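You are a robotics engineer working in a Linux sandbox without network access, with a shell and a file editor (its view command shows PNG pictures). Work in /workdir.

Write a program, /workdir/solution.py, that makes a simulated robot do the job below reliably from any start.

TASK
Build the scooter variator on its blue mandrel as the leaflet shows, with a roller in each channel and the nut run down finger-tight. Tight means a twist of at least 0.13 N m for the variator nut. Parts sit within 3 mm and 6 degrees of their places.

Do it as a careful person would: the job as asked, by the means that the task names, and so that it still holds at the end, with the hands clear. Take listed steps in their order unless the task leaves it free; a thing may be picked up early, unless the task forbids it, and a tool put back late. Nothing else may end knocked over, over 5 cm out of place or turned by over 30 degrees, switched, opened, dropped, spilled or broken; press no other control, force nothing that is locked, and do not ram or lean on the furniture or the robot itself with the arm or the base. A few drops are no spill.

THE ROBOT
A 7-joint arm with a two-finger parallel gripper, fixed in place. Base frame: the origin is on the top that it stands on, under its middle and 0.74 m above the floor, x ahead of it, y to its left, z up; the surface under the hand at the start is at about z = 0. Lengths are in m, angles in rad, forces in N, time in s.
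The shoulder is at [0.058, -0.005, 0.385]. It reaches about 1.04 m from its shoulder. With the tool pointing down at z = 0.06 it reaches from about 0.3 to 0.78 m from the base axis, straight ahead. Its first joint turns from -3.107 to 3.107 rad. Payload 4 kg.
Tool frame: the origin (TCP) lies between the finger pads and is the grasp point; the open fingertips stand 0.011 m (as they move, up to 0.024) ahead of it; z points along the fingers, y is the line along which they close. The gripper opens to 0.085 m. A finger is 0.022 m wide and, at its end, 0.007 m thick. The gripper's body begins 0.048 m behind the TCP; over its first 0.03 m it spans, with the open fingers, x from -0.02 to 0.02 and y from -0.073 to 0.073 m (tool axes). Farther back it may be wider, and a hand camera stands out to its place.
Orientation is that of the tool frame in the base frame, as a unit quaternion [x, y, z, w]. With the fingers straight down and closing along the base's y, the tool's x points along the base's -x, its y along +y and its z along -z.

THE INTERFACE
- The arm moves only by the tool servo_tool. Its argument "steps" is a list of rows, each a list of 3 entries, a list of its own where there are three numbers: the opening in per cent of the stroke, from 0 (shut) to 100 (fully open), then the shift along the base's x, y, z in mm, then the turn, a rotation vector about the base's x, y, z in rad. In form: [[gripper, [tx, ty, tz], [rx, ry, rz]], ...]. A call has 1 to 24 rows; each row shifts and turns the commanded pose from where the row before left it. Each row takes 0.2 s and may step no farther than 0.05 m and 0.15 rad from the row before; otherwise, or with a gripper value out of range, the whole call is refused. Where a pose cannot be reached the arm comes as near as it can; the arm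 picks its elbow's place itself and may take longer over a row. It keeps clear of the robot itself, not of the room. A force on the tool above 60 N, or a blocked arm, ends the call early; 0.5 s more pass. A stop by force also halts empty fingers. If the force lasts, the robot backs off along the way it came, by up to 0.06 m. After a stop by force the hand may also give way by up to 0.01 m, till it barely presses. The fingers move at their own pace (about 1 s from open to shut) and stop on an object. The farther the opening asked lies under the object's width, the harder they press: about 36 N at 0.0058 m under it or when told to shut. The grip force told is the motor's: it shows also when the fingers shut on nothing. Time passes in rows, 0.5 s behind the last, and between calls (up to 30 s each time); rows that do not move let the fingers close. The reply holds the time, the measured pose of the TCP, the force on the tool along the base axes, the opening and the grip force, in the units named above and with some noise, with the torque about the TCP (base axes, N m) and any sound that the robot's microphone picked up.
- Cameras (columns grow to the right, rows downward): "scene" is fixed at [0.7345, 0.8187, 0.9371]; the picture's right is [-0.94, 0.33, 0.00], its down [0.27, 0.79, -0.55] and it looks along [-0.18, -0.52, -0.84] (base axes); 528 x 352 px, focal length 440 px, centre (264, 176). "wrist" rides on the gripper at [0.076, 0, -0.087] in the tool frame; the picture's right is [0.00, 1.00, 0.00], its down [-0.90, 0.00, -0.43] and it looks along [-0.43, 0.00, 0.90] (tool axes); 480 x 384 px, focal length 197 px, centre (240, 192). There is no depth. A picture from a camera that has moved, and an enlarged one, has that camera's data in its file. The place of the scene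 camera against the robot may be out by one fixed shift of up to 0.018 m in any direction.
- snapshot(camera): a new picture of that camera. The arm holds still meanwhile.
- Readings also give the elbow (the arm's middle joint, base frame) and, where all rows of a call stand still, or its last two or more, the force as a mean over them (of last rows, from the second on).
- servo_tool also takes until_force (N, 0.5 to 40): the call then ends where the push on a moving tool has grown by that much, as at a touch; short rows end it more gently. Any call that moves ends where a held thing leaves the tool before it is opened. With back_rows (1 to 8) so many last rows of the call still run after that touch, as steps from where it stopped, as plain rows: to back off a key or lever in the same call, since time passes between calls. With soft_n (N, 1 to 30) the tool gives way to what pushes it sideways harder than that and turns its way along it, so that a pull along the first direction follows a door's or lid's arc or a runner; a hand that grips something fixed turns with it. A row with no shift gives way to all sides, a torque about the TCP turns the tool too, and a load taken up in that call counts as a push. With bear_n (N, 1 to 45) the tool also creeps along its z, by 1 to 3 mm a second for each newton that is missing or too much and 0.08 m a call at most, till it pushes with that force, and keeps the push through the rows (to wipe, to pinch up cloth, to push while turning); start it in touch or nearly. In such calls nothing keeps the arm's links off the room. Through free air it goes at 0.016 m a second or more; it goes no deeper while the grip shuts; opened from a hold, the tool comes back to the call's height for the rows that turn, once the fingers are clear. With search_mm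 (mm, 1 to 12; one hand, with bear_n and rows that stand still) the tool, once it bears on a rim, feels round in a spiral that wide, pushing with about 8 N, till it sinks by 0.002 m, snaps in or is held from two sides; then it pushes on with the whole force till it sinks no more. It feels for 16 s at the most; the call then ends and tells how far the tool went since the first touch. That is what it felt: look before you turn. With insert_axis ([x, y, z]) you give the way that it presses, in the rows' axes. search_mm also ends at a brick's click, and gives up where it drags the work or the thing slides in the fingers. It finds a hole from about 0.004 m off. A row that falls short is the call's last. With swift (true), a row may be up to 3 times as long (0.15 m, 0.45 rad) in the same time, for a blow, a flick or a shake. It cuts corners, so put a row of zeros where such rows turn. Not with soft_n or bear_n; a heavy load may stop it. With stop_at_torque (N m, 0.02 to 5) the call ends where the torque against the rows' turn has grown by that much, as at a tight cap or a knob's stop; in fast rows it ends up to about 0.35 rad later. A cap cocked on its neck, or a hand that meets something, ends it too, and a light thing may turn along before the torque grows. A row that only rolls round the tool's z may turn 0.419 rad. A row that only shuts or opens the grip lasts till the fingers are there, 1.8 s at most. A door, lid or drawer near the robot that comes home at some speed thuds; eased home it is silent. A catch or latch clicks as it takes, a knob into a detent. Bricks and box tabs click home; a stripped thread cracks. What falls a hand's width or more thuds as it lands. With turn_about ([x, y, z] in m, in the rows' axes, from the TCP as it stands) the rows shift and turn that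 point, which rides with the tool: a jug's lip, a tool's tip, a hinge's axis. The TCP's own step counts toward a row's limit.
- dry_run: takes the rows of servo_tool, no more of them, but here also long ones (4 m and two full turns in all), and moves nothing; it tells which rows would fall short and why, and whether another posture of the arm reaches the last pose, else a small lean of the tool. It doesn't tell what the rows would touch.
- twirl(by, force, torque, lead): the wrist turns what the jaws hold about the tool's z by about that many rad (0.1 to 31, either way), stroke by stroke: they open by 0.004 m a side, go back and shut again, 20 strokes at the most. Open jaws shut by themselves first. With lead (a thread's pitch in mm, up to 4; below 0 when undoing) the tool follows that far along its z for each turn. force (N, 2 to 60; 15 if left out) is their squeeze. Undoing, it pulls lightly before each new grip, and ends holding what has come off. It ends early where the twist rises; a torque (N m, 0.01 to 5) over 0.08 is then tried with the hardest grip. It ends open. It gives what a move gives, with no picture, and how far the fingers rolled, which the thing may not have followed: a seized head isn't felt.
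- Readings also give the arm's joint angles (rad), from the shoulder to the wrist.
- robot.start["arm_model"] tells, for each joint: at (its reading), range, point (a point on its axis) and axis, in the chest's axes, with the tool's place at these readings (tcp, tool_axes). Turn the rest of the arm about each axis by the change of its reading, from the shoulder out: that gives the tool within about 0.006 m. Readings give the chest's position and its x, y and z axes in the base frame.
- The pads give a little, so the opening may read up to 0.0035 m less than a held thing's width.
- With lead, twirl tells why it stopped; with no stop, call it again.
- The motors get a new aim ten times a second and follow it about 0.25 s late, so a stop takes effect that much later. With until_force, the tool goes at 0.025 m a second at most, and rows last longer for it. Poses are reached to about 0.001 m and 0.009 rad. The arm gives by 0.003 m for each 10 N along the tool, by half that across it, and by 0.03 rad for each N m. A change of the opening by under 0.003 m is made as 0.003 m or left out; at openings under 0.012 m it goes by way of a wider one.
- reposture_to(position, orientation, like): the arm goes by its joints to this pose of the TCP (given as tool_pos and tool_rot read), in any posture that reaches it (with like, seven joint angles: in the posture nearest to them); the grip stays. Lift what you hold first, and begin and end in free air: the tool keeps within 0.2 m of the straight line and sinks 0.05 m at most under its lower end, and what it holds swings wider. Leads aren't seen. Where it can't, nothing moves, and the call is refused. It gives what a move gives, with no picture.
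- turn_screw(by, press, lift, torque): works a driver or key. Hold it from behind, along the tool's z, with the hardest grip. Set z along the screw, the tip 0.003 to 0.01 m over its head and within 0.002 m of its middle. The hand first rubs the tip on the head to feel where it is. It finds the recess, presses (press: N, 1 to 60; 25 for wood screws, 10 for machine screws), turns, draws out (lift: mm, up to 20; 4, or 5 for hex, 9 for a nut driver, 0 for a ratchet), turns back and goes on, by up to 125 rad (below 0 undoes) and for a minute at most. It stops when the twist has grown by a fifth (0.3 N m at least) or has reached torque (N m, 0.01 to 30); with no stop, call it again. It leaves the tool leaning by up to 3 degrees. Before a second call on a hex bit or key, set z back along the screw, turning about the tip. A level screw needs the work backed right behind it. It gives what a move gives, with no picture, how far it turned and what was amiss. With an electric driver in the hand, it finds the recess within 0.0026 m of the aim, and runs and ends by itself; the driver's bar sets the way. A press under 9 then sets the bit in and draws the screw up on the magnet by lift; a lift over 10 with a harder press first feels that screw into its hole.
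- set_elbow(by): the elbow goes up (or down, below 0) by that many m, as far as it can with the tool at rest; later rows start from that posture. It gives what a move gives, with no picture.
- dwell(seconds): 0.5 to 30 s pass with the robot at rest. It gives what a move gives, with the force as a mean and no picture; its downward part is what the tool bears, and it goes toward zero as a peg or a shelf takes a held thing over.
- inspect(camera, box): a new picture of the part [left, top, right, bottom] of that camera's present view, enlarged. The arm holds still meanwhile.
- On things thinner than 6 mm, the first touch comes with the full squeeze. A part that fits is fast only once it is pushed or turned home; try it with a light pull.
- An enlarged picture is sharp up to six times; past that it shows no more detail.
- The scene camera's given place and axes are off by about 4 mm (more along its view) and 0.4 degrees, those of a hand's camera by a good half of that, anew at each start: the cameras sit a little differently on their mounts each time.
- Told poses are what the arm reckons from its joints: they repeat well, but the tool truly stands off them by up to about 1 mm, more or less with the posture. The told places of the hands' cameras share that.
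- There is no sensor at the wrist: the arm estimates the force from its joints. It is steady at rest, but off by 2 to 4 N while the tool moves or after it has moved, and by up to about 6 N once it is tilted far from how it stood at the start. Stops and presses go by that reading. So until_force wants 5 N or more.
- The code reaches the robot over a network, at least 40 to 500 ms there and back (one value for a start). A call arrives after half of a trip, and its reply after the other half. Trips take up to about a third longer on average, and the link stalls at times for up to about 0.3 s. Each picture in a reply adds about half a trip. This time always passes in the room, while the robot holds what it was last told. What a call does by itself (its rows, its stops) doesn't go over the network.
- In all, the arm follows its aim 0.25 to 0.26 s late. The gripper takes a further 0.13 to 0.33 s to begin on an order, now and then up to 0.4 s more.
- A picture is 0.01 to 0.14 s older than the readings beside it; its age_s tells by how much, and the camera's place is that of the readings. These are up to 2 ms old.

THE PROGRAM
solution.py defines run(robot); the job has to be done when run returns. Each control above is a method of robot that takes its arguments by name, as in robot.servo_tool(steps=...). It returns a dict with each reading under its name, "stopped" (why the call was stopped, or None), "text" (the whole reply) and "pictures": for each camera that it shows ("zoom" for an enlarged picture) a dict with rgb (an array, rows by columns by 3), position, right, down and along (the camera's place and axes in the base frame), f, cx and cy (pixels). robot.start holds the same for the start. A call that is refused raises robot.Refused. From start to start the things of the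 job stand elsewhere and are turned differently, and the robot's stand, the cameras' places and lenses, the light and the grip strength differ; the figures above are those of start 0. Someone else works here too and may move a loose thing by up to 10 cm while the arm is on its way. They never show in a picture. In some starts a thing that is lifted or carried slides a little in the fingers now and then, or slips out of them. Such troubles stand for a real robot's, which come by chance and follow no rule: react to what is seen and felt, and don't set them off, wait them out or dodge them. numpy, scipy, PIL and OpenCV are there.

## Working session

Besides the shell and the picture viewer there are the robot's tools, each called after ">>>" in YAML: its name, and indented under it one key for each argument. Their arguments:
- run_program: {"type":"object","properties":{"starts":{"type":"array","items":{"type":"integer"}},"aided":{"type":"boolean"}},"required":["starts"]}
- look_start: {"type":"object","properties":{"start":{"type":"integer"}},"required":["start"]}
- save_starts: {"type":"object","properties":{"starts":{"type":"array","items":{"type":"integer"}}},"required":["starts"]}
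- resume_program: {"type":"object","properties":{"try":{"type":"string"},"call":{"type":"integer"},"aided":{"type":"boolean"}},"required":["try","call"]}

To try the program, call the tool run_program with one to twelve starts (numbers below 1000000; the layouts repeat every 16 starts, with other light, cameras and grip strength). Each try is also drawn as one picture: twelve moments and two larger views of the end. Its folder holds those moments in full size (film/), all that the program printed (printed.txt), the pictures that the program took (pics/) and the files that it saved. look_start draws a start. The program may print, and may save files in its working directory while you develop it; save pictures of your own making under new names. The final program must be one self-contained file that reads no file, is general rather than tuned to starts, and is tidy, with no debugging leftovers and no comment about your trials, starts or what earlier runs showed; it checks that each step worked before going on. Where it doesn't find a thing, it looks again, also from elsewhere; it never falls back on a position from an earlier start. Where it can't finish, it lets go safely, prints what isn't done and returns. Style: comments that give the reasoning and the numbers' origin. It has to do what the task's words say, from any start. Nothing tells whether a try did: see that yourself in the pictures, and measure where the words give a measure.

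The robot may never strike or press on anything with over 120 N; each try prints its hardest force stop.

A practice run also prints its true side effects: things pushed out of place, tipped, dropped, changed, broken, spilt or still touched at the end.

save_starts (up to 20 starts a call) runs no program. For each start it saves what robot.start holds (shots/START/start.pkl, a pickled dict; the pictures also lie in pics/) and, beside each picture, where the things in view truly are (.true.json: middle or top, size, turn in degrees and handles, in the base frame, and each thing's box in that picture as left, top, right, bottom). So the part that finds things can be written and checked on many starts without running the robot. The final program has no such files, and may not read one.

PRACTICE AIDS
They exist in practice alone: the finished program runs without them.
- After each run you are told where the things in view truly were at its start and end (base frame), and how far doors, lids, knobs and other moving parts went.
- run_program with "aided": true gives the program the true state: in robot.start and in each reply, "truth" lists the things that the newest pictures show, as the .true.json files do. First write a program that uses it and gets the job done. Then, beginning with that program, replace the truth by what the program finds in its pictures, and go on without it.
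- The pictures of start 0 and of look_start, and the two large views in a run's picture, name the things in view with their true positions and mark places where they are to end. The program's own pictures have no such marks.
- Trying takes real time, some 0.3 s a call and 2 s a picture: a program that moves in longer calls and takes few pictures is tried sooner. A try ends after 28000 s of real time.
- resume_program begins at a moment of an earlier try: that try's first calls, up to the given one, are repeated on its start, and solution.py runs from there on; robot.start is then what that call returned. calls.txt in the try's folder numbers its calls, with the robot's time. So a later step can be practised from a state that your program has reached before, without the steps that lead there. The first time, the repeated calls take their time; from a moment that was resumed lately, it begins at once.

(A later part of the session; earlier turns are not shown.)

```bash
cd /workdir && awk '/STATE 2 /,/STATE 5 /' runs/041_start155/log.txt | grep -v '  go t' | cut -c1-170
```

```text
STATE 2 call 188 told 75.38 -0.26 -86.82
== copper shim 0 t 327
  d024_find_copper 0.995 at [470.9 189.1 14.9] 0.796 [('nut', 0.41)]
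  d025_rest_rest 0.795 at [468.4 188.1 7.0] 21.8
  grip cost 0.814 yaw/tilt -4.15 0 open 0.0422 turn None r 0.452
  d026_hover_copper 0.912 at [470.6 189.1 15.0] [-0.33 -0.04 0.17]
  lower  miss [0.12 -0.38 -0.63] [-0.2, 0.8, 1.2]
  closed 30 for 30.2 26.5
  d027_hand_copper 0.856 at [632.8 217.1 160.1] [0.06 -0.28 0.16] [-0.06 0.07 0.87] 
  lower stopped in row 9: the force on the tool changed by as much a miss [0.20 0.09 38.1] [-0.2, 0.7, 2.2]
  reached 56.1 over seat; left 38.1
  d028_hand_copper 0.926 at [632.6 216.7 159.9] [-0.37 -0.02 -0.14] [-0.64 -26.2 1.2] 
  lower  miss [0.77 0.11 4.7] [-1.0, -0.6, 6.9]
  reached 2.76 over seat; left 2.74
  d029_hand_copper 0.924 at [632.7 217.1 161.1] [0.47 -0.03 0.31] [0.05 -4.8 -1.4] 
  lower  miss [0.91 0.16 4.7] [1.6, 0.1, 4.7]
  reached 2.67 over seat; left 2.67
  d030_hand_copper 0.975 at [632.6 216.6 162.0] [1.4 -0.00 0.39] [0.73 -11.7 -0.46] 
  lower  miss [1.7 0.37 5.5] [2.5, 0.1, 4.2]
  reached 3.58 over seat; left 3.48
  d031_hand_copper 0.96 at [633.7 217.2 162.1] [2.8 0.17 1.4] [-1.4 -9.4 -2.2] SLID
  lower  miss [2.2 -0.03 7.3] [1.7, -0.8, 6.3]
  reached 5.46 over seat; left 5.3
SETBACK it won't go into its place at [612.3 206.6 172.6]
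  aside [0.52 0.41 0.03] 0
  lower stopped in row 10: the force on the tool changed by as much  miss [0.27 0.06 5.8] [0.9, 0.1, 0.5]
== copper shim 1 t 437
  d032_find_copper 0.987 at [519.2 402.4 0.81] 0.691 [('nut', 0.51)]
  grip cost 6 yaw/tilt 4.92 30 open 0.0422 turn 0 r 0.608
  d033_hover_copper 0.954 at [519.2 402.0 1.2] [-0.01 -0.44 0.39]
  lower  miss [0.37 0.30 0.58] [2.6, 1.2, 2.0]
  closed 28.9 for 30.2 26.5
  aside [0.47 0.19 0.04] 30.3
  lower stopped in row 10: the force on the tool changed by as much  miss [0.10 -0.17 2.3] [1.0, 0.6, 0.1]
  d034_find_copper 0.995 at [470.5 189.6 14.8] 0.797 [('nut', 0.42)]
  d035_rest_rest 0.819 at [468.0 188.4 7.1] 21.8
  grip cost 0.832 yaw/tilt 8 0 open 0.0422 turn None r 0.452
  d036_hover_copper 0.914 at [470.7 189.3 14.8] [0.21 -0.29 -0.06]
  lower  miss [0.01 -0.18 -0.19] [-0.6, 1.1, 0.6]
  closed 29.6 for 30.2 27.3
  d037_hand_copper 0.896 at [632.4 217.1 160.2] [-0.39 -0.29 -0.08] [-0.15 -0.07 -1.8] 
  lower stopped in row 9: the force on the tool changed by as much a miss [0.42 0.10 37.8] [-0.6, 1.0, 1.9]
  reached 55.8 over seat; left 37.8
  d038_hand_copper 0.795 at [631.9 216.7 160.8] [-1.0 -0.01 -0.04] [-3.0 -18.6 0.32] 
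  lower  miss [0.23 0.55 0.15] [-0.2, 1.2, 0.9]
  reached 24.1 over seat; left 0.147
  bias [-0.47 0.31 0.0]
  d039_check_copper 0.977 at [632.8 216.8 65.9] [0.49 0.49 0.50]
  off [0.31 0.14 -0.13] -0.208
STATE 3 call 296 told 75.47 -0.22 -86.80
== drive boss 0 t 541
  d040_find_drive 0.815 at [610.5 390.8 17.5] 0.455 [('washer', 0.41)]
  grip cost 0.00102 yaw/tilt 9.01 0 open 0.036 turn None r 0.675
  d041_hover_drive 0.905 at [610.5 391.0 17.8] [0.04 0.23 0.33]
  lower  miss [-0.49 -0.08 0.17] [0.1, 0.0, 0.8]
  closed 23.9 for 24 27.1
  d042_hand_drive 0.863 at [632.8 217.0 176.1] [-0.26 -0.27 -0.00] [-0.03 0.00 -0.21] 
  lower  miss [0.42 0.04 2.0] [0.3, 0.9, 3.4]
  reached 0.0215 over seat; left 0.0222
  bias [-0.18 0.34 0.0]
  d043_check_drive 0.86 at [632.3 216.7 85.3] [0.97 0.97 0.97]
  off [-0.11 0.01 0.80] 2.11
STATE 4 call 327 told 75.46 -0.21 -86.85
== sliding face 0 t 599
  d044_find_sliding 0.961 at [882.3 277.3 21.0] 0.888 [('finned drive face', 0.82)]
  grip cost 1.01 yaw/tilt -21.2 30 open 0.0482 turn None r 0.864
  d045_hover_sliding 0.941 at [882.3 276.7 21.2] [0.03 -0.54 0.20]
  lower  miss [-0.23 -0.11 0.56] [0.9, 1.5, 0.7]
  closed 35.9 for 36.2 27
  d046_hand_sliding 0 at [632.9 215.8 179.9] FAILED
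SETBACK it can't be made out in the fingers at [629.0 213.5 207.0]
  aside [0.54 0.43 0.05] 30
  lower  miss [0.90 0.64 2.0] [1.7, 0.5, -1.5]
== sliding face 1 t 684
  d047_find_sliding 0.965 at [547.8 430.5 20.8] 0.897 [('finned drive face', 0.82)]
  grip cost 0.000823 yaw/tilt 0.152 0 open 0.0482 turn None r 0.651
  d048_hover_sliding 0.95 at [547.7 430.5 21.2] [-0.02 0.02 0.40]
  lower  miss [-0.04 0.08 -0.55] [-1.0, 1.2, 0.8]
  closed 35.9 for 36.2 27
  d049_hand_sliding 0.878 at [632.5 216.8 179.6] [0.08 -0.23 -0.12] [-0.01 0.22 -0.39] 
  lower  miss [0.36 -0.25 2.0] [-1.1, 0.0, 1.0]
  reached 0.0354 over seat; left 0.0368
  bias [0.07 0.17 0.0]
  d050_check_sliding 0.95 at [633.3 216.6 88.3] [0.96 0.96 0.95]
  off [0.84 -0.14 0.35] 75.2
STATE 5 call 389 told 75.44 -0.20 -86.80
```

```bash
cd /workdir && wc -l src/*.py && cat build.sh && cat src/10_head.py src/20_arm.py
```

```text
   113 src/10_head.py
   199 src/20_arm.py
   205 src/30_parts.py
   313 src/40_vision.py
   262 src/50_bench.py
   142 src/60_grips.py
   558 src/70_job.py
   454 src/80_job.py
  2246 total
#!/bin/sh
# ./build.sh        -> development build (with logs)
# ./build.sh final  -> the tidy final program
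cd /workdir
if [ "$1" = final ]; then cat src/*.py | grep -v '# dbg$' | sed 's/#: //' > solution.py
else cat src/*.py dev/hooks.py $1 > solution.py; fi
python -m py_compile solution.py && wc -l solution.py
"""Builds the scooter variator on its mandrel, in the order of the leaflet.

The hand camera maps the bench and is calibrated on the mandrel. Each part is then found by
fitting its edges in close-ups, gripped, measured again in the fingers, lowered under a force
guard and checked in its place. A part that was moved, slid or fell is looked for and taken again.

Lengths are in m and angles in rad; part drawings are in mm. A part's frame has its origin in
the middle of its underside. The sizes were measured in enlarged pictures from several sides.
"""
import itertools
from contextlib import suppress
from functools import cache, cached_property, partial

import cv2
import numpy as np
from scipy import ndimage
from scipy.optimize import least_squares
from scipy.spatial.transform import Rotation

MM = 1e-3
DEG = np.pi / 180
UP = np.array([0.0, 0.0, 1.0])
LEVEL = np.array([1.0, 1.0, 0.0])      # as a factor, leaves a vector's level part


class Setback(Exception):
    """A step did not work out; the part is looked for and the step is tried again."""


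class GiveUp(Exception):
    """The job can't be finished."""


# ---------------------------------------------------------------------------------------------
# Geometry
# ---------------------------------------------------------------------------------------------

def wrap(angle, period=2 * np.pi):
    return (angle + period / 2) % period - period / 2


def heading(angle):
    return np.array([np.cos(angle), np.sin(angle), 0.0])


def bearing(vector):
    return float(np.arctan2(vector[1], vector[0]))


def unit(vectors):
    return vectors / np.maximum(np.linalg.norm(vectors, axis=-1, keepdims=True), 1e-12)


def turn(rotvec):
    return Rotation.from_rotvec(rotvec).as_matrix()


def flat_distance(a, b):
    return float(np.hypot(a[0] - b[0], a[1] - b[1]))


class Pose:
    """A rigid placement: position p and rotation R."""

    def __init__(self, p, R=np.eye(3)):
        self.p, self.R = np.array(p, float), np.array(R, float)

    def __matmul__(self, other):
        return Pose(self.p + self.R @ other.p, self.R @ other.R)

    def inverse(self):
        return Pose(-self.R.T @ self.p, self.R.T)

    def apply(self, points):
        return np.asarray(points) @ self.R.T + self.p

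    def local(self, points):
        return (np.asarray(points) - self.p) @ self.R

    def shifted(self, shift):
        return Pose(self.p + shift, self.R)

    def turned(self, rotvec, about):
        R = turn(rotvec)
        return Pose(about + R @ (self.p - about), R @ self.R)

    @property
    def yaw(self):
        return bearing(self.R[:, 0])

    @property
    def lean(self):
        """The angle between the frame's z and the vertical."""
        return float(np.arccos(np.clip(self.R[2, 2], -1, 1)))


def upright(p, yaw=0.0):
    return Pose(p, turn(yaw * UP))


def tool_axes(yaw, tilt=0.0):
    """Fingers down and closing level, the camera's side toward yaw. Tilt swings the fingertips
    toward that side, which brings the camera over them."""
    side = heading(yaw)
    return np.column_stack([side * np.cos(tilt) + UP * np.sin(tilt), np.cross(side, UP),
                            side * np.sin(tilt) - UP * np.cos(tilt)])


def tool_angles(R):
    """The yaw and tilt that tool_axes takes."""
    side = np.cross(UP, R[:, 1])
    return bearing(side), float(np.arctan2(R[:, 2] @ side, -R[2, 2]))


# ---------------------------------------------------------------------------------------------
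# The hand and the arm
# ---------------------------------------------------------------------------------------------

STROKE = 0.085
CAMERA_AT = np.array([0.076, 0.0, -0.087])   # tool frame, from the data sheet
CAMERA_DIP = np.arctan2(0.43, 0.90)          # at this tilt the camera looks straight down
PAD_HALF_WIDTH = 0.011
PALM_Z = -0.048


def tip_z(width):
    """How far the fingertips stand ahead of the TCP; felt by touching the bench."""
    return float(np.interp(width, [0, 0.025, 0.04, 0.051, 0.07, STROKE],
                           [0.0243, 0.0243, 0.0229, 0.021, 0.0165, 0.0112]))


def hand_boxes(width):
    """The hand as boxes (low corner, high corner) in the tool frame, from side views of it."""
    w, t = width / 2 / MM, tip_z(width) / MM
    elbow = np.interp(width, [0, STROKE], [60, 74])
    finger = [((-11, w, t - 38), (11, w + 7, t)),                  # pad
              ((-11, w + 5, t - 42), (11, w + 14, t - 9)),         # its holder
              ((-19.5, max(w - 3, 5), t - 58), (19.5, w + 24, t - 42)),
              ((-19.5, 9, -50), (19.5, (w + 24 + elbow) / 2, t - 58))]
    boxes = finger + [((lo[0], -hi[1], lo[2]), (hi[0], -lo[1], hi[2])) for lo, hi in finger]
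    boxes += [((-20, -elbow, -100), (20, elbow, PALM_Z / MM)),     # palm and linkage
              ((-39, -42, -145), (39, 42, -78)),                   # motor housing
              ((-54, -20, -129), (-30, 20, -88)),                  # box opposite the camera
              ((38, -20, -126), (104, 20, -90)),                   # camera and bracket
              ((0, -48, -182), (89, 48, -148)),                    # the wrist's own sensor head
              ((-46, -46, -330), (46, 46, -140))]                  # wrist
    return np.array(boxes, float) * MM


def hand_points(width):
    """Points on the hand's skin for clearance checks, closest together on the fingers."""
    return skin(round(width, 3))


@cache
def skin(width):
    points = []
    for lo, hi in hand_boxes(width):
        spacing = 0.004 if hi[2] > -0.005 else 0.009 if hi[2] > -0.06 else 0.015
        axes = [np.linspace(a, b, int(np.ceil((b - a) / spacing)) + 1) for a, b in zip(lo, hi)]
        grid = np.stack(np.meshgrid(*axes), -1).reshape(-1, 3)
        points.append(grid[(np.isclose(grid, lo) | np.isclose(grid, hi)).any(1)])
    return np.vstack(points)


class Arm:
    """Moves the tool and keeps the newest readings."""

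    def __init__(self, robot):
        self.robot, self.reading = robot, robot.start
        # Rows are steps of the commanded pose, which the measured one only trails.
        self.aim, self.opening = self.tool, 100.0
        self.model, chest = robot.start["arm_model"], robot.start["chest position"]
        self.pivots, self.limits = np.add(self.model["point"], chest), np.array(self.model["range"])
        self.first_tool = Pose(np.add(self.model["tcp"], chest),
                               np.transpose(self.model["tool_axes"]))
        self.shoulder = np.array([*self.pivots[0, :2], self.pivots[1, 2]])
        self.upper_arm, self.forearm, self.hand_length = np.linalg.norm(
            np.diff([*self.pivots[1::2], self.first_tool.p], axis=0), axis=1)

    def call(self, control, **arguments):
        reply = getattr(self.robot, control)(**arguments)
        if "tool_pos" in reply:
            self.reading = reply
        if reply.get("stopped") or control == "twirl":
            self.aim = self.tool
        return reply

    @property
    def tool(self):
        return Pose(self.reading["tool_pos"],
                    Rotation.from_quat(self.reading["tool_rot"]).as_matrix())

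    @property
    def joints(self):
        return np.array(self.reading["joint angles"])

    @property
    def width(self):
        return self.reading["width"]

    def polar(self, point):
        """Distance and bearing from the first joint's axis."""
        return flat_distance(point, self.shoulder), bearing(np.asarray(point) - self.shoulder)

    def at_polar(self, radius, azimuth, z):
        return np.array([*(self.shoulder + radius * heading(azimuth))[:2], z])

    def posture(self, tool):
        """Joint angles with the elbow up, or None where the pose is too near a joint's end."""
        wrist = tool.p - self.hand_length * tool.R[:, 2]
        radius, azimuth = self.polar(wrist)
        height, a, b = wrist[2] - self.shoulder[2], self.upper_arm, self.forearm
        cosine = (radius ** 2 + height ** 2 - a * a - b * b) / (2 * a * b)
        # The elbow keeps 0.3 rad from straight and 0.1 rad from its stop.
        if not np.cos(self.limits[3, 1] - 0.1) < cosine < np.cos(0.3):
            return None
        elbow = np.arccos(cosine)
        lift = np.arctan2(radius, height) - np.arctan2(b * np.sin(elbow), a + b * cosine)
        forearm = turn(azimuth * UP) @ turn([0, lift + elbow, 0])
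        R = forearm.T @ tool.R
        roll = wrap(np.arctan2(R[1, 2], R[0, 2]), np.pi)
        R = turn(-roll * UP) @ R
        bend = np.arctan2(R[0, 2], R[2, 2])
        R = turn([0, -bend, 0]) @ R
        spin = wrap(np.pi - bearing(R[:, 0]))
        joints = np.array([azimuth, lift, 0.0, elbow, -roll, bend, spin])
        return joints if (np.abs(joints) < self.limits[:, 1] - 0.1).all() else None

    def overhead(self, pose, height):
        """The pose raised to that height and drawn in as far as the reach demands, or None."""
        inward, up = -heading(self.polar(pose.p)[1]), UP * max(height - pose.p[2], 0)
        raised = (pose.shifted(up + inward * 0.01 * k) for k in range(9))
        return next((pose for pose in raised if self.posture(pose) is not None), None)

    def way_to(self, joints):
        """The poses that the tool passes while the joints turn evenly to these angles."""
        change = joints - self.joints
        count = int(np.abs(change / [0.05, 0.05, 0.05, 0.05, 0.12, 0.12, 0.12]).max()) + 1
        way = []
        for turns in np.linspace(self.joints, joints, count + 1)[1:] - self.model["at"]:
            way.append(self.first_tool)
            for angle, axis, pivot in list(zip(turns, self.model["axis"], self.pivots))[::-1]:
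                way[-1] = way[-1].turned(np.multiply(axis, angle), pivot)
        return way

    def rows(self, poses):
        return [[self.opening, ((pose.p - last.p) / MM).tolist(),
                 Rotation.from_matrix(pose.R @ last.R.T).as_rotvec().tolist()]
                for last, pose in zip([self.aim, *poses], poses)]

    def reaches(self, tool):
        """Asks the robot, which also knows its own stand."""
        verdict = self.call("dry_run", steps=self.rows([tool])).get("would fall short")
        return not verdict or "another posture" in verdict

    def move(self, *goals, step=0.03, **options):
        """Goes straight from goal to goal. Returns why it stopped early, or None."""
        poses = []
        for start, goal in zip([self.aim, *goals], goals):
            shift, rotvec = goal.p - start.p, Rotation.from_matrix(goal.R @ start.R.T).as_rotvec()
            count = int(max(np.linalg.norm(shift) / step, np.linalg.norm(rotvec) / 0.14)) + 1
            poses += [Pose(start.p + shift * k / count, turn(rotvec * k / count) @ start.R)
                      for k in range(1, count + 1)]
        rows = self.rows(poses)
        for first in range(0, len(rows), 24):
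            stopped = self.call("servo_tool", steps=rows[first:first + 24], **options)["stopped"]
            if stopped:
                return stopped
        self.aim = goals[-1]
        return None if "until_force" in options else self.settle(goals[-1])

    def settle(self, goal):
        """With a load at full stretch, the arm may still be 15 mm from its aim when it replies."""
        for _ in range(3):
            miss = self.tool.inverse() @ goal
            if np.linalg.norm(miss.p) < 0.008 and Rotation.from_matrix(miss.R).magnitude() < 0.05:
                self.aim = goal
                return None
            log('  unsettled', miss.p / MM)  # dbg
            self.call("dwell", seconds=1.0)
        self.aim = self.tool
        return "the arm fell short of its aim"

    def swing(self, tool):
        """Goes to the pose by the joints, which also puts the elbow back on top: rows let it
        stray. Returns why it stopped early, or None."""
        joints = self.posture(tool)
        try:
            reply = self.call("reposture_to", position=tool.p.tolist(), like=joints.tolist(),
                              orientation=Rotation.from_matrix(tool.R).as_quat().tolist())
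            return reply["stopped"] or self.settle(tool)
        except self.robot.Refused:
            log('  REFUSED', self.joints, joints)  # dbg
            if abs(self.joints[4]) > np.pi / 2:
                self.unwind()
            return self.move(*self.way_to(joints)[:-1], tool, step=0.045)

    def unwind(self):
        """Rows that pass near the wrist's singular pose can leave the wrist turned over. High
        over the bench, the forearm's roll is taken out with the wrist half bent."""
        azimuth = self.polar(self.tool.p)[1]
        home = Pose(self.at_polar(0.42, azimuth, 0.4), tool_axes(azimuth))
        self.move(Pose(home.p, self.tool.R @ turn(UP * self.joints[6] / 2)))
        self.call("set_elbow", by=0.4)
        joints = self.posture(home)
        self.move(*self.way_to(np.r_[joints[:5], 0.6 * np.sign(self.joints[5]), 0]), step=0.045)
        self.move(*self.way_to(joints), step=0.045)

    def set_width(self, width):
        self.opening = float(np.clip(100 * width / STROKE, 0, 100))
        self.call("servo_tool", steps=[[self.opening, [0, 0, 0], [0, 0, 0]]])
```

```bash
cd /workdir && cat src/30_parts.py src/50_bench.py
```

```text
# ---------------------------------------------------------------------------------------------
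# Drawings of the parts (mm)
# ---------------------------------------------------------------------------------------------

def circle(radius, z, centre=(0, 0)):
    angles = np.linspace(0, 2 * np.pi, 97)
    return np.column_stack([centre[0] + radius * np.cos(angles),
                            centre[1] + radius * np.sin(angles), np.full(97, z)])


def loop(corners, z):
    return np.array([(x, y, z) for x, y in [*corners, corners[0]]], float)


def around(lines, count):
    """The lines, repeated so many times round the z axis."""
    return [np.asarray(line, float) @ turn(UP * 2 * np.pi * k / count).T
            for k in range(count) for line in lines]


def box_corners(low, high):
    return np.array(list(itertools.product(*zip(low, high))))


def uprights(corners, low, high):
    return [[(x, y, low), (x, y, high)] for x, y in corners]


class Part:
    """A part's edges, to fit to pictures, and its solids, to tell what hides them.

    rings: (inner radius, outer radius below, outer radius above, z below, z above)
    boxes: (low corner, high corner, yaw)
    walls: (radius, z below, z above) of cylinders, whose outline depends on the view
    period: the turn after which the part looks the same; 0 if it is round
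    """

    def __init__(self, name, radius, height, edges, rings=(), boxes=(), walls=(), period=0.0):
        self.name, self.period = name, period
        self.radius, self.height = radius * MM, height * MM
        self.middle = UP * self.height / 2
        self.rings, self.walls = np.array(rings, float) * MM, np.array(walls, float) * MM
        self.boxes = [(np.array(lo) * MM, np.array(hi) * MM, turn(UP * yaw))
                      for lo, hi, yaw in boxes]
        self.spacing = 0.5 + radius / 40
        samples = [self.sample(np.asarray(line, float)) for line in edges]
        self.points, self.tangents = (np.vstack(column) for column in zip(*samples))
        self.corners = np.vstack(
            [circle(r, z) for _, below, above, low, high in self.rings
             for r, z in ((below, low), (above, high))]
            + [box_corners(low, high) @ R.T for low, high, R in self.boxes])

    def sample(self, line):
        steps = np.diff(line, axis=0)
        along = np.r_[0, np.cumsum(np.linalg.norm(steps, axis=1))]
        count = max(int(along[-1] / self.spacing), 1)
        at = (np.arange(count) + 0.5) * along[-1] / count
        points = np.column_stack([np.interp(at, along, line[:, k]) for k in range(3)])
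        return points * MM, unit(steps[np.searchsorted(along, at) - 1])

    def outline(self, eye):
        """All edge points and tangents, with the walls' outlines as seen from eye."""
        pieces = [(self.points, self.tangents)]
        for radius, low, high in self.walls:
            distance = np.hypot(eye[0], eye[1])
            if distance > 1.5 * radius:
                for side in (-1, 1):
                    foot = radius * heading(bearing(eye) + side * np.arccos(radius / distance))
                    pieces.append(self.sample(np.array([foot + low * UP, foot + high * UP]) / MM))
        return (np.vstack(column) for column in zip(*pieces))

    def distance(self, points):
        """About how far the points lie outside the part; below 0 inside it."""
        nearest = np.full(points.shape[:-1], np.inf)
        radius, z = np.hypot(points[..., 0], points[..., 1]), points[..., 2]
        for inner, below, above, low, high in self.rings:
            gap = np.maximum(radius - np.interp(z, [low, high], [below, above]),
                             np.maximum(low - z, z - high))
            nearest = np.minimum(nearest, np.maximum(gap, inner - radius) if inner else gap)
        for low, high, R in self.boxes:
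            local = points @ R
            nearest = np.minimum(nearest, np.maximum(low - local, local - high).max(-1))
        return nearest

    def stance(self, R):
        """The part lying on the bench in that attitude, its middle over the origin."""
        middle = R @ self.middle
        return Pose([-middle[0], -middle[1], -(self.corners @ R[2]).min()], R)


def cylinder(radius, top, bottom=-0.1):
    """A plain stand-in for something that the hand has to keep clear of (sizes in m)."""
    r, h = radius / MM, top / MM
    return Part("obstacle", r, h, [[(0, 0, 0), (0, 0, h)]], [(0, r, r, bottom / MM, h)])


def ring_part(name, bore, radius, height, chamfer=0.0):
    edges = [circle(r, z) for r in (bore, radius - chamfer) for z in (0, height)]
    if chamfer:
        edges += [circle(radius, chamfer), circle(radius, height - chamfer)]
    rings = [(bore, radius, radius, chamfer, height - chamfer),
             (bore, radius - chamfer, radius - chamfer, 0, height)]
    return Part(name, radius, height, edges, rings, walls=[(radius, chamfer, height - chamfer)])


def make_mandrel():
    plate = [(-61.3, -44.3), (61.3, -44.3), (61.3, 44.3), (-61.3, 44.3)]
    screws = [circle(4.3, 11.3, (x, y)) for x in (-52.3, 52.3) for y in (-35.1, 35.1)]
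    edges = [loop(plate, 9), circle(18.1, 24), circle(17.8, 8.8), circle(5.2, 147), *screws]
    rings = [(0, 17.8, 18.1, 8, 24), (0, 7.9, 7.9, 23, 122.5), (0, 7.9, 6, 122.5, 126),
             (0, 6, 6, 126, 144), (0, 5.2, 5.2, 143, 147)]
    return Part("mandrel", 30, 147, edges, rings, [((-61.3, -44.3, 0), (61.3, 44.3, 8.8), 0)],
                [(7.9, 30, 122)], np.pi)


def make_dog():
    def tooth(z):
        return [r * heading(angle * DEG) + z * UP for r, angle in
                ((20.4, -15), (20.4, -10.7), (22.7, -6.7), (22.7, 6.7), (20.4, 10.7), (20.4, 15))]

    edges = [circle(8.4, 10), circle(8.4, 0), *around([tooth(10), tooth(0)], 12)]
    teeth = [((20, -2.7, 0), (22.5, 2.7, 10), k * 30 * DEG) for k in range(12)]
    return Part("starter dog", 22.7, 10, edges, [(8.4, 20.4, 20.4, 0, 10)], teeth, period=30 * DEG)


def make_finned_face():
    edges = [circle(58.2, 10), circle(15.1, 31), circle(8.2, 31), circle(15.1, 21)]
    rings = [(8.2, 58.2, 58.2, 0, 10), (8.2, 58.2, 15.1, 10, 21), (8.2, 15.1, 15.1, 20, 31)]
    return Part("finned drive face", 58.2, 31, edges, rings)


def make_sliding_face():
    """The three posts stand at yaw 0, 120 and 240 degrees, the six channels at 30, 90 and on."""
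    post = [(47.1, -2.55), (57.7, -2.55), (57.7, 2.55), (47.1, 2.55)]
    crown = [(48.35, -1.28), (57.7, -1.28), (57.7, 1.28), (48.35, 1.28)]
    ribs = [[(y, 19, 22), (y, 54, 22)] for y in (-10.32, -8.94, 8.94, 10.32)]
    edges = [circle(58.2, 26), circle(55.05, 26), *(circle(r, 32) for r in (12.2, 14, 18.1)),
             *around(ribs, 6), *around([*uprights(post, 26.5, 39), loop(crown, 42.1)], 3)]
    rings = [(12.2, 18.1, 18.1, 0, 32), (55.05, 58.2, 58.2, 10, 26), (12.2, 18, 58, 0, 10)]
    boxes = [((47.1, -2.55, 10), (57.7, 2.55, 40.5), k * 120 * DEG) for k in range(3)]
    boxes += [((17, y - 0.69, 10), (55, y + 0.69, 22), (30 + 60 * k) * DEG)
              for k in range(6) for y in (-9.63, 9.63)]
    return Part("sliding face", 58.2, 42, edges, rings, boxes, period=120 * DEG)


def make_ramp_plate():
    """The three notches lie at yaw 0, 120 and 240 degrees."""
    rim = [54.2 * heading(angle * DEG) + 2.83 * UP for angle in np.linspace(6.8, 113.2, 40)]
    notch = [(x, y, 2.83) for x, y in ((53.8, -6.42), (41.8, -6.42), (41.8, 6.42), (53.8, 6.42))]
    edges = [circle(15.1, 17), circle(8.2, 17), circle(15.1, 7.1), *around([rim, notch], 3)]
    rings = [(8.2, 41.8, 41.8, 0, 2.8), (8.2, 38.15, 20, 2.8, 7), (8.2, 15.1, 15.1, 6, 17)]
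    rim_solid = [((40, -14, 0), (52, 14, 2.8), (angle + k * 120) * DEG)
                 for k in range(3) for angle in (26, 48, 72, 94)]
    return Part("ramp plate", 54.2, 17, edges, rings, rim_solid, period=120 * DEG)


def make_guide():
    """The slot for the post opens toward +x. The head overhangs the foot on three sides."""
    slot = [(6.95, -2.95), (-0.45, -2.95), (-0.45, 2.95), (6.95, 2.95)]
    head = [(6.95, 9), (-7, 9), (-7, -9), (6.95, -9)]
    foot = [(6.95, 6.05), (-5, 6.05), (-5, -6.05), (6.95, -6.05)]
    sole = [(6.95, 5), (-3.9, 5), (-3.9, -5), (6.95, -5)]
    edges = [loop(head + slot, 16), loop(sole + slot, 0), loop([foot[0], *head, foot[3]], 7)[:-1],
             *uprights(head, 7, 16), *uprights(foot, 2.7, 7), *uprights(slot, 0, 16)]
    boxes = [box for back, side, low, high in ((-7, 9, 7, 16), (-4.5, 5.6, 0, 8)) for box in (
        ((back, -side, low), (-0.45, side, high), 0), ((back, 2.95, low), (6.95, side, high), 0),
        ((back, -side, low), (6.95, -2.95, high), 0))]
    return Part("slide guide", 11.4, 16, edges, boxes=boxes, period=2 * np.pi)


def make_roller():
    edges = [circle(r, z) for r, end in ((10, 0.8), (9.2, 0), (6.5, 0), (3.9, 0))
             for z in (end, 15 - end)]
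    return Part("roller", 10, 15, edges, [(3.9, 10, 10, 0.8, 14.2), (3.9, 9.2, 9.2, 0, 15)],
                walls=[(10, 0.8, 14.2)])


def make_nut():
    """19 mm across its flats, which face yaw 0, 60 and on."""
    corners = [10.9 * heading((30 + 60 * k) * DEG)[:2] for k in range(6)]
    edges = [loop(corners, 13), loop(corners, 2.45), circle(6.38, 13), circle(6.38, 0),
             circle(13.05, 1.2), *uprights(corners, 3, 13)]
    rings = [(6.38, 13.05, 13.05, 0, 1.2), (6.38, 13.05, 9.4, 1.2, 2.4), (6.38, 9.4, 9.4, 0, 13)]
    flats = [((6.38, -5.45, 0), (9.44, 5.45, 13), k * 60 * DEG) for k in range(6)]
    return Part("nut", 13.1, 13, edges, rings, flats, period=60 * DEG)


def make_rest():
    """The two rails that shim and washer lie on, for 30 mm to either side along x."""
    edges = [[(-30, y, 14), (30, y, 14)] for y in (-9.5, -6, 6, 9.5)]
    edges += [[(-30, y, 4), (30, y, 4)] for y in (-20, 20)]
    boxes = [((-80, -9.5, 0), (80, 9.5, 13.9), 0), ((-80, -20, 0), (80, 20, 3.9), 0)]
    return Part("rest", 20, 14, edges, boxes=boxes, period=np.pi)


MANDREL, REST = make_mandrel(), make_rest()
PLATE_TOP = 0.0088
DOG, FINNED, SLIDING, RAMP = make_dog(), make_finned_face(), make_sliding_face(), make_ramp_plate()
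GUIDE, ROLLER, NUT = make_guide(), make_roller(), make_nut()
SHIM = ring_part("copper shim", 8.25, 15.1, 2)
BOSS = ring_part("drive boss", 8.2, 12, 35, chamfer=0.9)
COLLAR = ring_part("spacer collar", 8.25, 13, 12, chamfer=0.5)
WASHER = ring_part("washer", 6.3, 14.1, 2.5)



# ---------------------------------------------------------------------------------------------
# The bench: what lies where, and where there is room for the hand
# ---------------------------------------------------------------------------------------------

# How a part looks from above: the radius of the largest circle in its patch of colour (mm), its
# chroma less the bench's, its log lightness less the bench's, and the patch's height (mm).
LOOKS = {DOG: (21.6, -0.20, 0.26, -0.21, 8), FINNED: (58.1, -0.21, 0.24, 0.40, 10),
         SHIM: (14.7, 0.12, -0.28, 0.27, 15), BOSS: (13.2, -0.19, 0.20, 0.25, 25),
         SLIDING: (60.2, -0.20, 0.24, 0.07, 23), ROLLER: (10.5, -0.05, -0.55, 0.34, 11),
         RAMP: (41.0, -0.05, -0.32, 0.31, 5), GUIDE: (7.5, 0.50, 0.16, 0.13, 11),
         COLLAR: (12.6, -0.55, 0.54, 0.08, 10), WASHER: (14.6, -0.21, 0.20, 0.55, 15),
         NUT: (11.7, -0.04, -0.31, 0.07, 8)}
HUES = {SHIM: "yellow", ROLLER: "yellow", RAMP: "yellow", NUT: "yellow", GUIDE: "red",
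        COLLAR: "blue"}                  # all others are grey
BENCH_CHROMA = np.array([0.22, -0.21])   # the brown top in neutral light; measured anew in a run
WALL = 0.34                              # the leaflets' stands are about 0.3 m high


def misfit(part, features):
    """How unlike the part a patch is, in squared spreads."""
    expected = np.array(LOOKS[part][:4])
    return float((((features - expected) / [1.2 + 0.05 * expected[0], 0.09, 0.1, 0.2]) ** 2).sum())


def drum(centre, radius, height):
    """Points round an upright cylinder that stands on the bench."""
    return np.array([[*(centre + radius * heading(k * np.pi / 8))[:2], z]
                     for k in range(16) for z in (0, height)])


class Sighting:
    """A patch of colour on the bench that may be a part, averaged over the pictures of it."""

    def __init__(self, p, features, weight):
        self.p, self.features, self.weight = p, features, weight
        self.alone = 1.0        # the share of bare bench round it
        self.setbacks = 0

    @property
    def kind(self):
        return min(LOOKS, key=lambda part: misfit(part, self.features))

    @property
    def height(self):
        return self.kind.height + (0.014 if self.kind in (SHIM, WASHER) else 0.005)

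    def merge(self, other):
        self.weight += other.weight
        self.alone = max(self.alone, other.alone)
        share = other.weight / self.weight
        self.p = self.p + share * (other.p - self.p)
        self.features = self.features + share * (other.features - self.features)


class Bench:
    """Sightings of loose things, and a height map of everything else."""

    ORIGIN, CELL, CELLS = np.array([-0.7, -0.8]), 0.004, 480
    LEVELS = np.r_[0, 0.0065, 0.017, np.arange(0.03, 0.155, 0.015), 0.2, 0.25, 0.3, WALL]

    def __init__(self):
        self.chroma = BENCH_CHROMA
        self.sightings = []
        self.heights = self.gaps = None

    def learn_colour(self, pictures, radii):
        """Closes in on the commonest chroma near the one known so far."""
        chroma = np.vstack([picture.chroma[::4, ::4].reshape(-1, 2) for picture in pictures])
        for radius in radii:
            near = chroma[np.linalg.norm(chroma - self.chroma, axis=1) < radius]
            self.chroma = np.median(near, 0) if len(near) else self.chroma

    def bare(self, picture, coolest, also=False):
        """The pixels that show the bench, with its shadows and wooden racks. coolest bounds the
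        shift toward grey: sheen and shadows reach 0.14, the wall in shade begins at 0.08."""
        red, blue = np.moveaxis(cv2.GaussianBlur(picture.chroma, (0, 0), 0.8) - self.chroma, 2, 0)
        brown = (np.hypot(red, blue) < 0.17) & (blue - red < coolest * 1.41)
        labels = ndimage.label(brown | also)[0]
        # Small brown patches are drawings on the leaflets.
        return (labels > 0) & (np.bincount(labels.ravel())[labels] > 3000)

    def wood(self, picture):
        """The pixels that show a rack: nearly of the bench's hue, but by a fifth or more paler or
        yellower than what lies round them. The median spans three widths of a rack."""
        colour, green = picture.chroma - self.chroma, picture.smooth[..., 1].astype(np.uint8)
        paler = np.log((green + 4.0) / (cv2.medianBlur(green, 91) + 4.0))
        wood = (paler - colour[..., 1] > 0.17) & (np.linalg.norm(colour, axis=2) < 0.25)
        return ndimage.binary_closing(wood, iterations=3)

    @staticmethod
    def hues(colour):
        """Masks of the parts' colours, from the chroma less the bench's."""
        red, blue = colour[..., 0], colour[..., 1]
        cool = (blue - red) / 1.41
        return {"blue": (cool > 0.5) & (blue > 0.25), "red": (red > 0.25) & (blue > -0.1),
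                "yellow": (blue < -0.19) & (red > -0.3),
                "grey": (cool > 0.13) & (cool < 0.5) & (blue > 0.45 * cool)}

    def hue_mask(self, picture, part):
        return self.hues(picture.chroma - self.chroma)[HUES.get(part, "grey")]

    def hue_share(self, picture, fit, others):
        """How much of the fitted part's outline is filled with the part's hue."""
        edges = visible_edges(picture, fit.part, fit.pose, others)[0]
        if len(edges) < 10:
            return 0.0
        return self.hue_mask(picture, fit.part)[picture.silhouette([fit.pose.apply(edges)])].mean()

    def sight(self, picture, known=()):
        """Brings the sightings up to date. known are bodies that aren't loose parts."""
        cell, cells, z = 0.0015, 600, 0.012
        origin = picture.camera.p[:2] - cell * cells / 2
        hand = [picture.tool.apply(box_corners(*box)) for box in hand_boxes(picture.width)[:8]]
        layers = np.dstack([picture.chroma - self.chroma, np.log(picture.smooth.mean(2) + 4),
                            ~picture.silhouette([*hand, *known]), picture.smooth.max(2) > 245,
                            self.bare(picture, 0.12)])
        grid = picture.on_grid(layers, origin, cell, cells, z)
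        framed, shown, glare = grid[..., 2] > 1.4, grid[..., 3] > 0.99, grid[..., 4] > 0.5
        bare, hues = grid[..., 5] > 0.5, self.hues(grid)
        rows, columns = np.indices(bare.shape)

        def surroundings(centre, radius):
            u, v = np.round(centre).astype(int)
            reach = int(1.4 * radius + 12)
            window = np.s_[max(v - reach, 0):max(v + reach, 0), max(u - reach, 0):max(u + reach, 0)]
            return window, np.hypot(columns[window] - u, rows[window] - v)

        for old in self.sightings[:]:
            radius = old.features[0] * MM / cell
            at = picture.on_plane(picture.project(old.p), z)[:2]
            window, distance = surroundings((at - origin) / cell, radius)
            inside = distance < radius
            if inside.sum() > 2.5 * radius ** 2:
                # Glare can bleach metal to the bench's hue, but leaves it the lighter.
                light = grid[window][..., 2]
                empty = (bare & shown)[window] & (light < np.median(light) + 0.25)
                if empty[inside].mean() > 0.85:
                    self.sightings.remove(old)
        taken = []
        for mask in hues.values():
            for centre, radius in inscribed_circles(mask & shown, cell):
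                window, distance = surroundings(centre, radius)
                inside = (distance < radius - 0.5) & mask[window]
                # The ramp plate's rim lies 13 mm outside the circle between its notches.
                large = radius * cell > 0.03
                rim = radius + (9 if large and mask is hues["yellow"] else 1)
                ring = (np.abs(distance - rim - 5) < 2) & shown[window]
                bench, other = ring & bare[window], ring & (mask | hues["grey"])[window]
                # A part has bare bench round it, unlike a leaflet's corner or its drawings.
                if (inside.sum() < 5 or not framed[window][distance < radius + 2].all()
                        or bench.sum() < max(0.35 * ring.sum(), 20, (2 - large) * other.sum())
                        or any(np.linalg.norm(centre - c) < r + 0.5 * radius for c, r in taken)):
                    continue
                features = np.r_[radius * cell / MM, np.median(grid[window][inside][:, :3], 0)]
                features[3] -= np.median(grid[window][bench][:, 2])
                new = Sighting(np.r_[origin + centre * cell, z], features, 0.0)
                if misfit(new.kind, features) < 16:
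                    taken.append((centre, radius))
                    new.p = picture.on_plane(picture.project(new.p), LOOKS[new.kind][4] * MM)
                    way = picture.camera.p - new.p
                    # Near and steep views without glare count most.
                    new.weight = (way[2] / (way @ way)) ** 4 * (1.1 - glare[window][inside].mean())
                    new.alone = bench.sum() / ring.sum()
                    self.add(new)

    def add(self, new):
        for old in self.sightings:
            if (flat_distance(old.p, new.p) < 0.008 + 0.4 * new.features[0] * MM
                    and np.linalg.norm(old.features[1:3] - new.features[1:3]) < 0.3):
                return old.merge(new)
        self.sightings.append(new)

    def expect(self, part, point, weight):
        """Notes a part that is thought to lie there, though no picture has shown it yet."""
        self.add(Sighting(point, np.array(LOOKS[part][:4]), weight))

    def forget(self, point, radius):
        self.sightings = [old for old in self.sightings if flat_distance(old.p, point) > radius]

    def near(self, point, radius):
        """The sightings within radius of the point, nearest first."""
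        return sorted((s for s in self.sightings if flat_distance(s.p, point) < radius),
                      key=lambda s: flat_distance(s.p, point))

    def candidates(self, part, near):
        """The sightings that may be this part, likeliest first. near is where it is expected."""
        def doubt(sighting):
            own = misfit(part, sighting.features)
            return (2 * own - misfit(sighting.kind, sighting.features) + 10 * (1 - sighting.alone)
                    + 2 * sighting.setbacks + (flat_distance(sighting.p, near) / 0.2) ** 2)

        return sorted((s for s in self.sightings if misfit(part, s.features) < 16), key=doubt)

    def chart(self, pictures, known):
        """Wherever a picture shows bare bench, the line of sight is free. So each cell is as high
        as the lowest level that such a line crosses, and a cell that none crosses is a wall."""
        grid = self.ORIGIN, self.CELL, self.CELLS
        heights = np.full((self.CELLS, self.CELLS, 2), WALL)
        votes = np.zeros((3, self.CELLS, self.CELLS))
        loose = [drum(s.p, s.kind.radius + 0.005, s.height) for s in self.sightings
                 if s.alone > 0.85]
        for picture in pictures:
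            accounted = picture.silhouette([*known, *loose])
            free = [ndimage.binary_erosion(self.bare(picture, coolest, accounted), border_value=1)
                    for coolest in (0.07, 0.14)]
            for level in self.LEVELS[self.LEVELS < 0.16]:
                crossed = picture.on_grid(np.dstack(free), *grid, level) > 0.9
                heights[crossed] = np.minimum(heights[crossed], level)
            # Racks pass for bare bench, and what lies on them can be seen past. So a cell is also
            # raised where most of the pictures that cover it show such a thing.
            masks = np.ones_like(accounted), self.wood(picture) & ~accounted, ~free[1]
            for vote, mask, level in zip(votes, masks, (0.01, 0.005, 0.014)):
                vote += picture.on_grid(mask, *grid, level)
        # Shadows are as cool as the wall in shade, but they only make low bumps on the map.
        strict, lenient = np.moveaxis(heights, 2, 0)
        labels = ndimage.label(strict > 0.01)[0]
        heights = np.where(np.isin(labels, labels[strict > 0.07]), strict, lenient)
        for vote, height in zip(votes[1:], self.LEVELS[1:]):
            heights = np.maximum(heights, height * (vote > 0.6 * votes[0] + 0.1))
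        self.set_heights(heights)

    def set_heights(self, heights):
        # Most walls are leaflets, which lean back by 20 degrees, or just the bench's edge.
        leaning = np.maximum(self.spacing(heights > 0.02) / np.tan(20 * DEG), 0.017)
        self.heights = heights
        self.gaps = [np.array([self.spacing(chart <= level) for level in self.LEVELS])
                     for chart in (heights, np.minimum(heights, leaning))]

    def claim(self, fit):
        """Takes a part off the map, where it stands if it was overlooked in the first sweep."""
        rows, columns = np.indices(self.heights.shape) * self.CELL
        x, y = fit.middle[:2] - self.ORIGIN
        outside = np.hypot(columns - x, rows - y) - fit.part.radius
        if fit.share > 0.8 and (self.heights[outside < 0] > 0.01).mean() > 0.5:
            self.set_heights(self.heights * (outside > 0.008))

    def spacing(self, mask):
        """For each cell, the distance to the nearest one outside the mask."""
        steps = cv2.distanceTransform(mask.astype(np.uint8), cv2.DIST_L2, 5)
        return np.clip((steps - 0.5) * self.CELL, 0, 1)

    def gap(self, points, leaning=False):
        """The least level distance from the points to anything on the map."""
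        column, row = np.clip(np.round((points[:, :2] - self.ORIGIN) / self.CELL).astype(int),
                              0, self.CELLS - 1).T
        level = np.maximum(np.searchsorted(self.LEVELS, points[:, 2]) - 1, 0)
        return float(self.gaps[leaning][level, row, column].min())


def inscribed_circles(mask, cell):
    """Centres and radii (in cells) of the locally largest circles in the mask, largest first.
    They tell touching things apart. Bores, up to 800 mm^2, are filled in first."""
    holes = ndimage.label(~mask)[0]
    filled = mask | (np.bincount(holes.ravel())[holes] * cell ** 2 < 8e-4)
    depth = cv2.distanceTransform(filled.astype(np.uint8), cv2.DIST_L2, 5)
    smooth = cv2.GaussianBlur(depth, (0, 0), 1.5)
    peaks = (smooth >= cv2.dilate(smooth, np.ones((5, 5)))) & (depth * cell > 0.005)
    peaks &= depth * cell < 0.07
    return [(np.array([u, v]), float(depth[v, u]))
            for v, u in sorted(np.argwhere(peaks), key=lambda at: -smooth[tuple(at)])]
```

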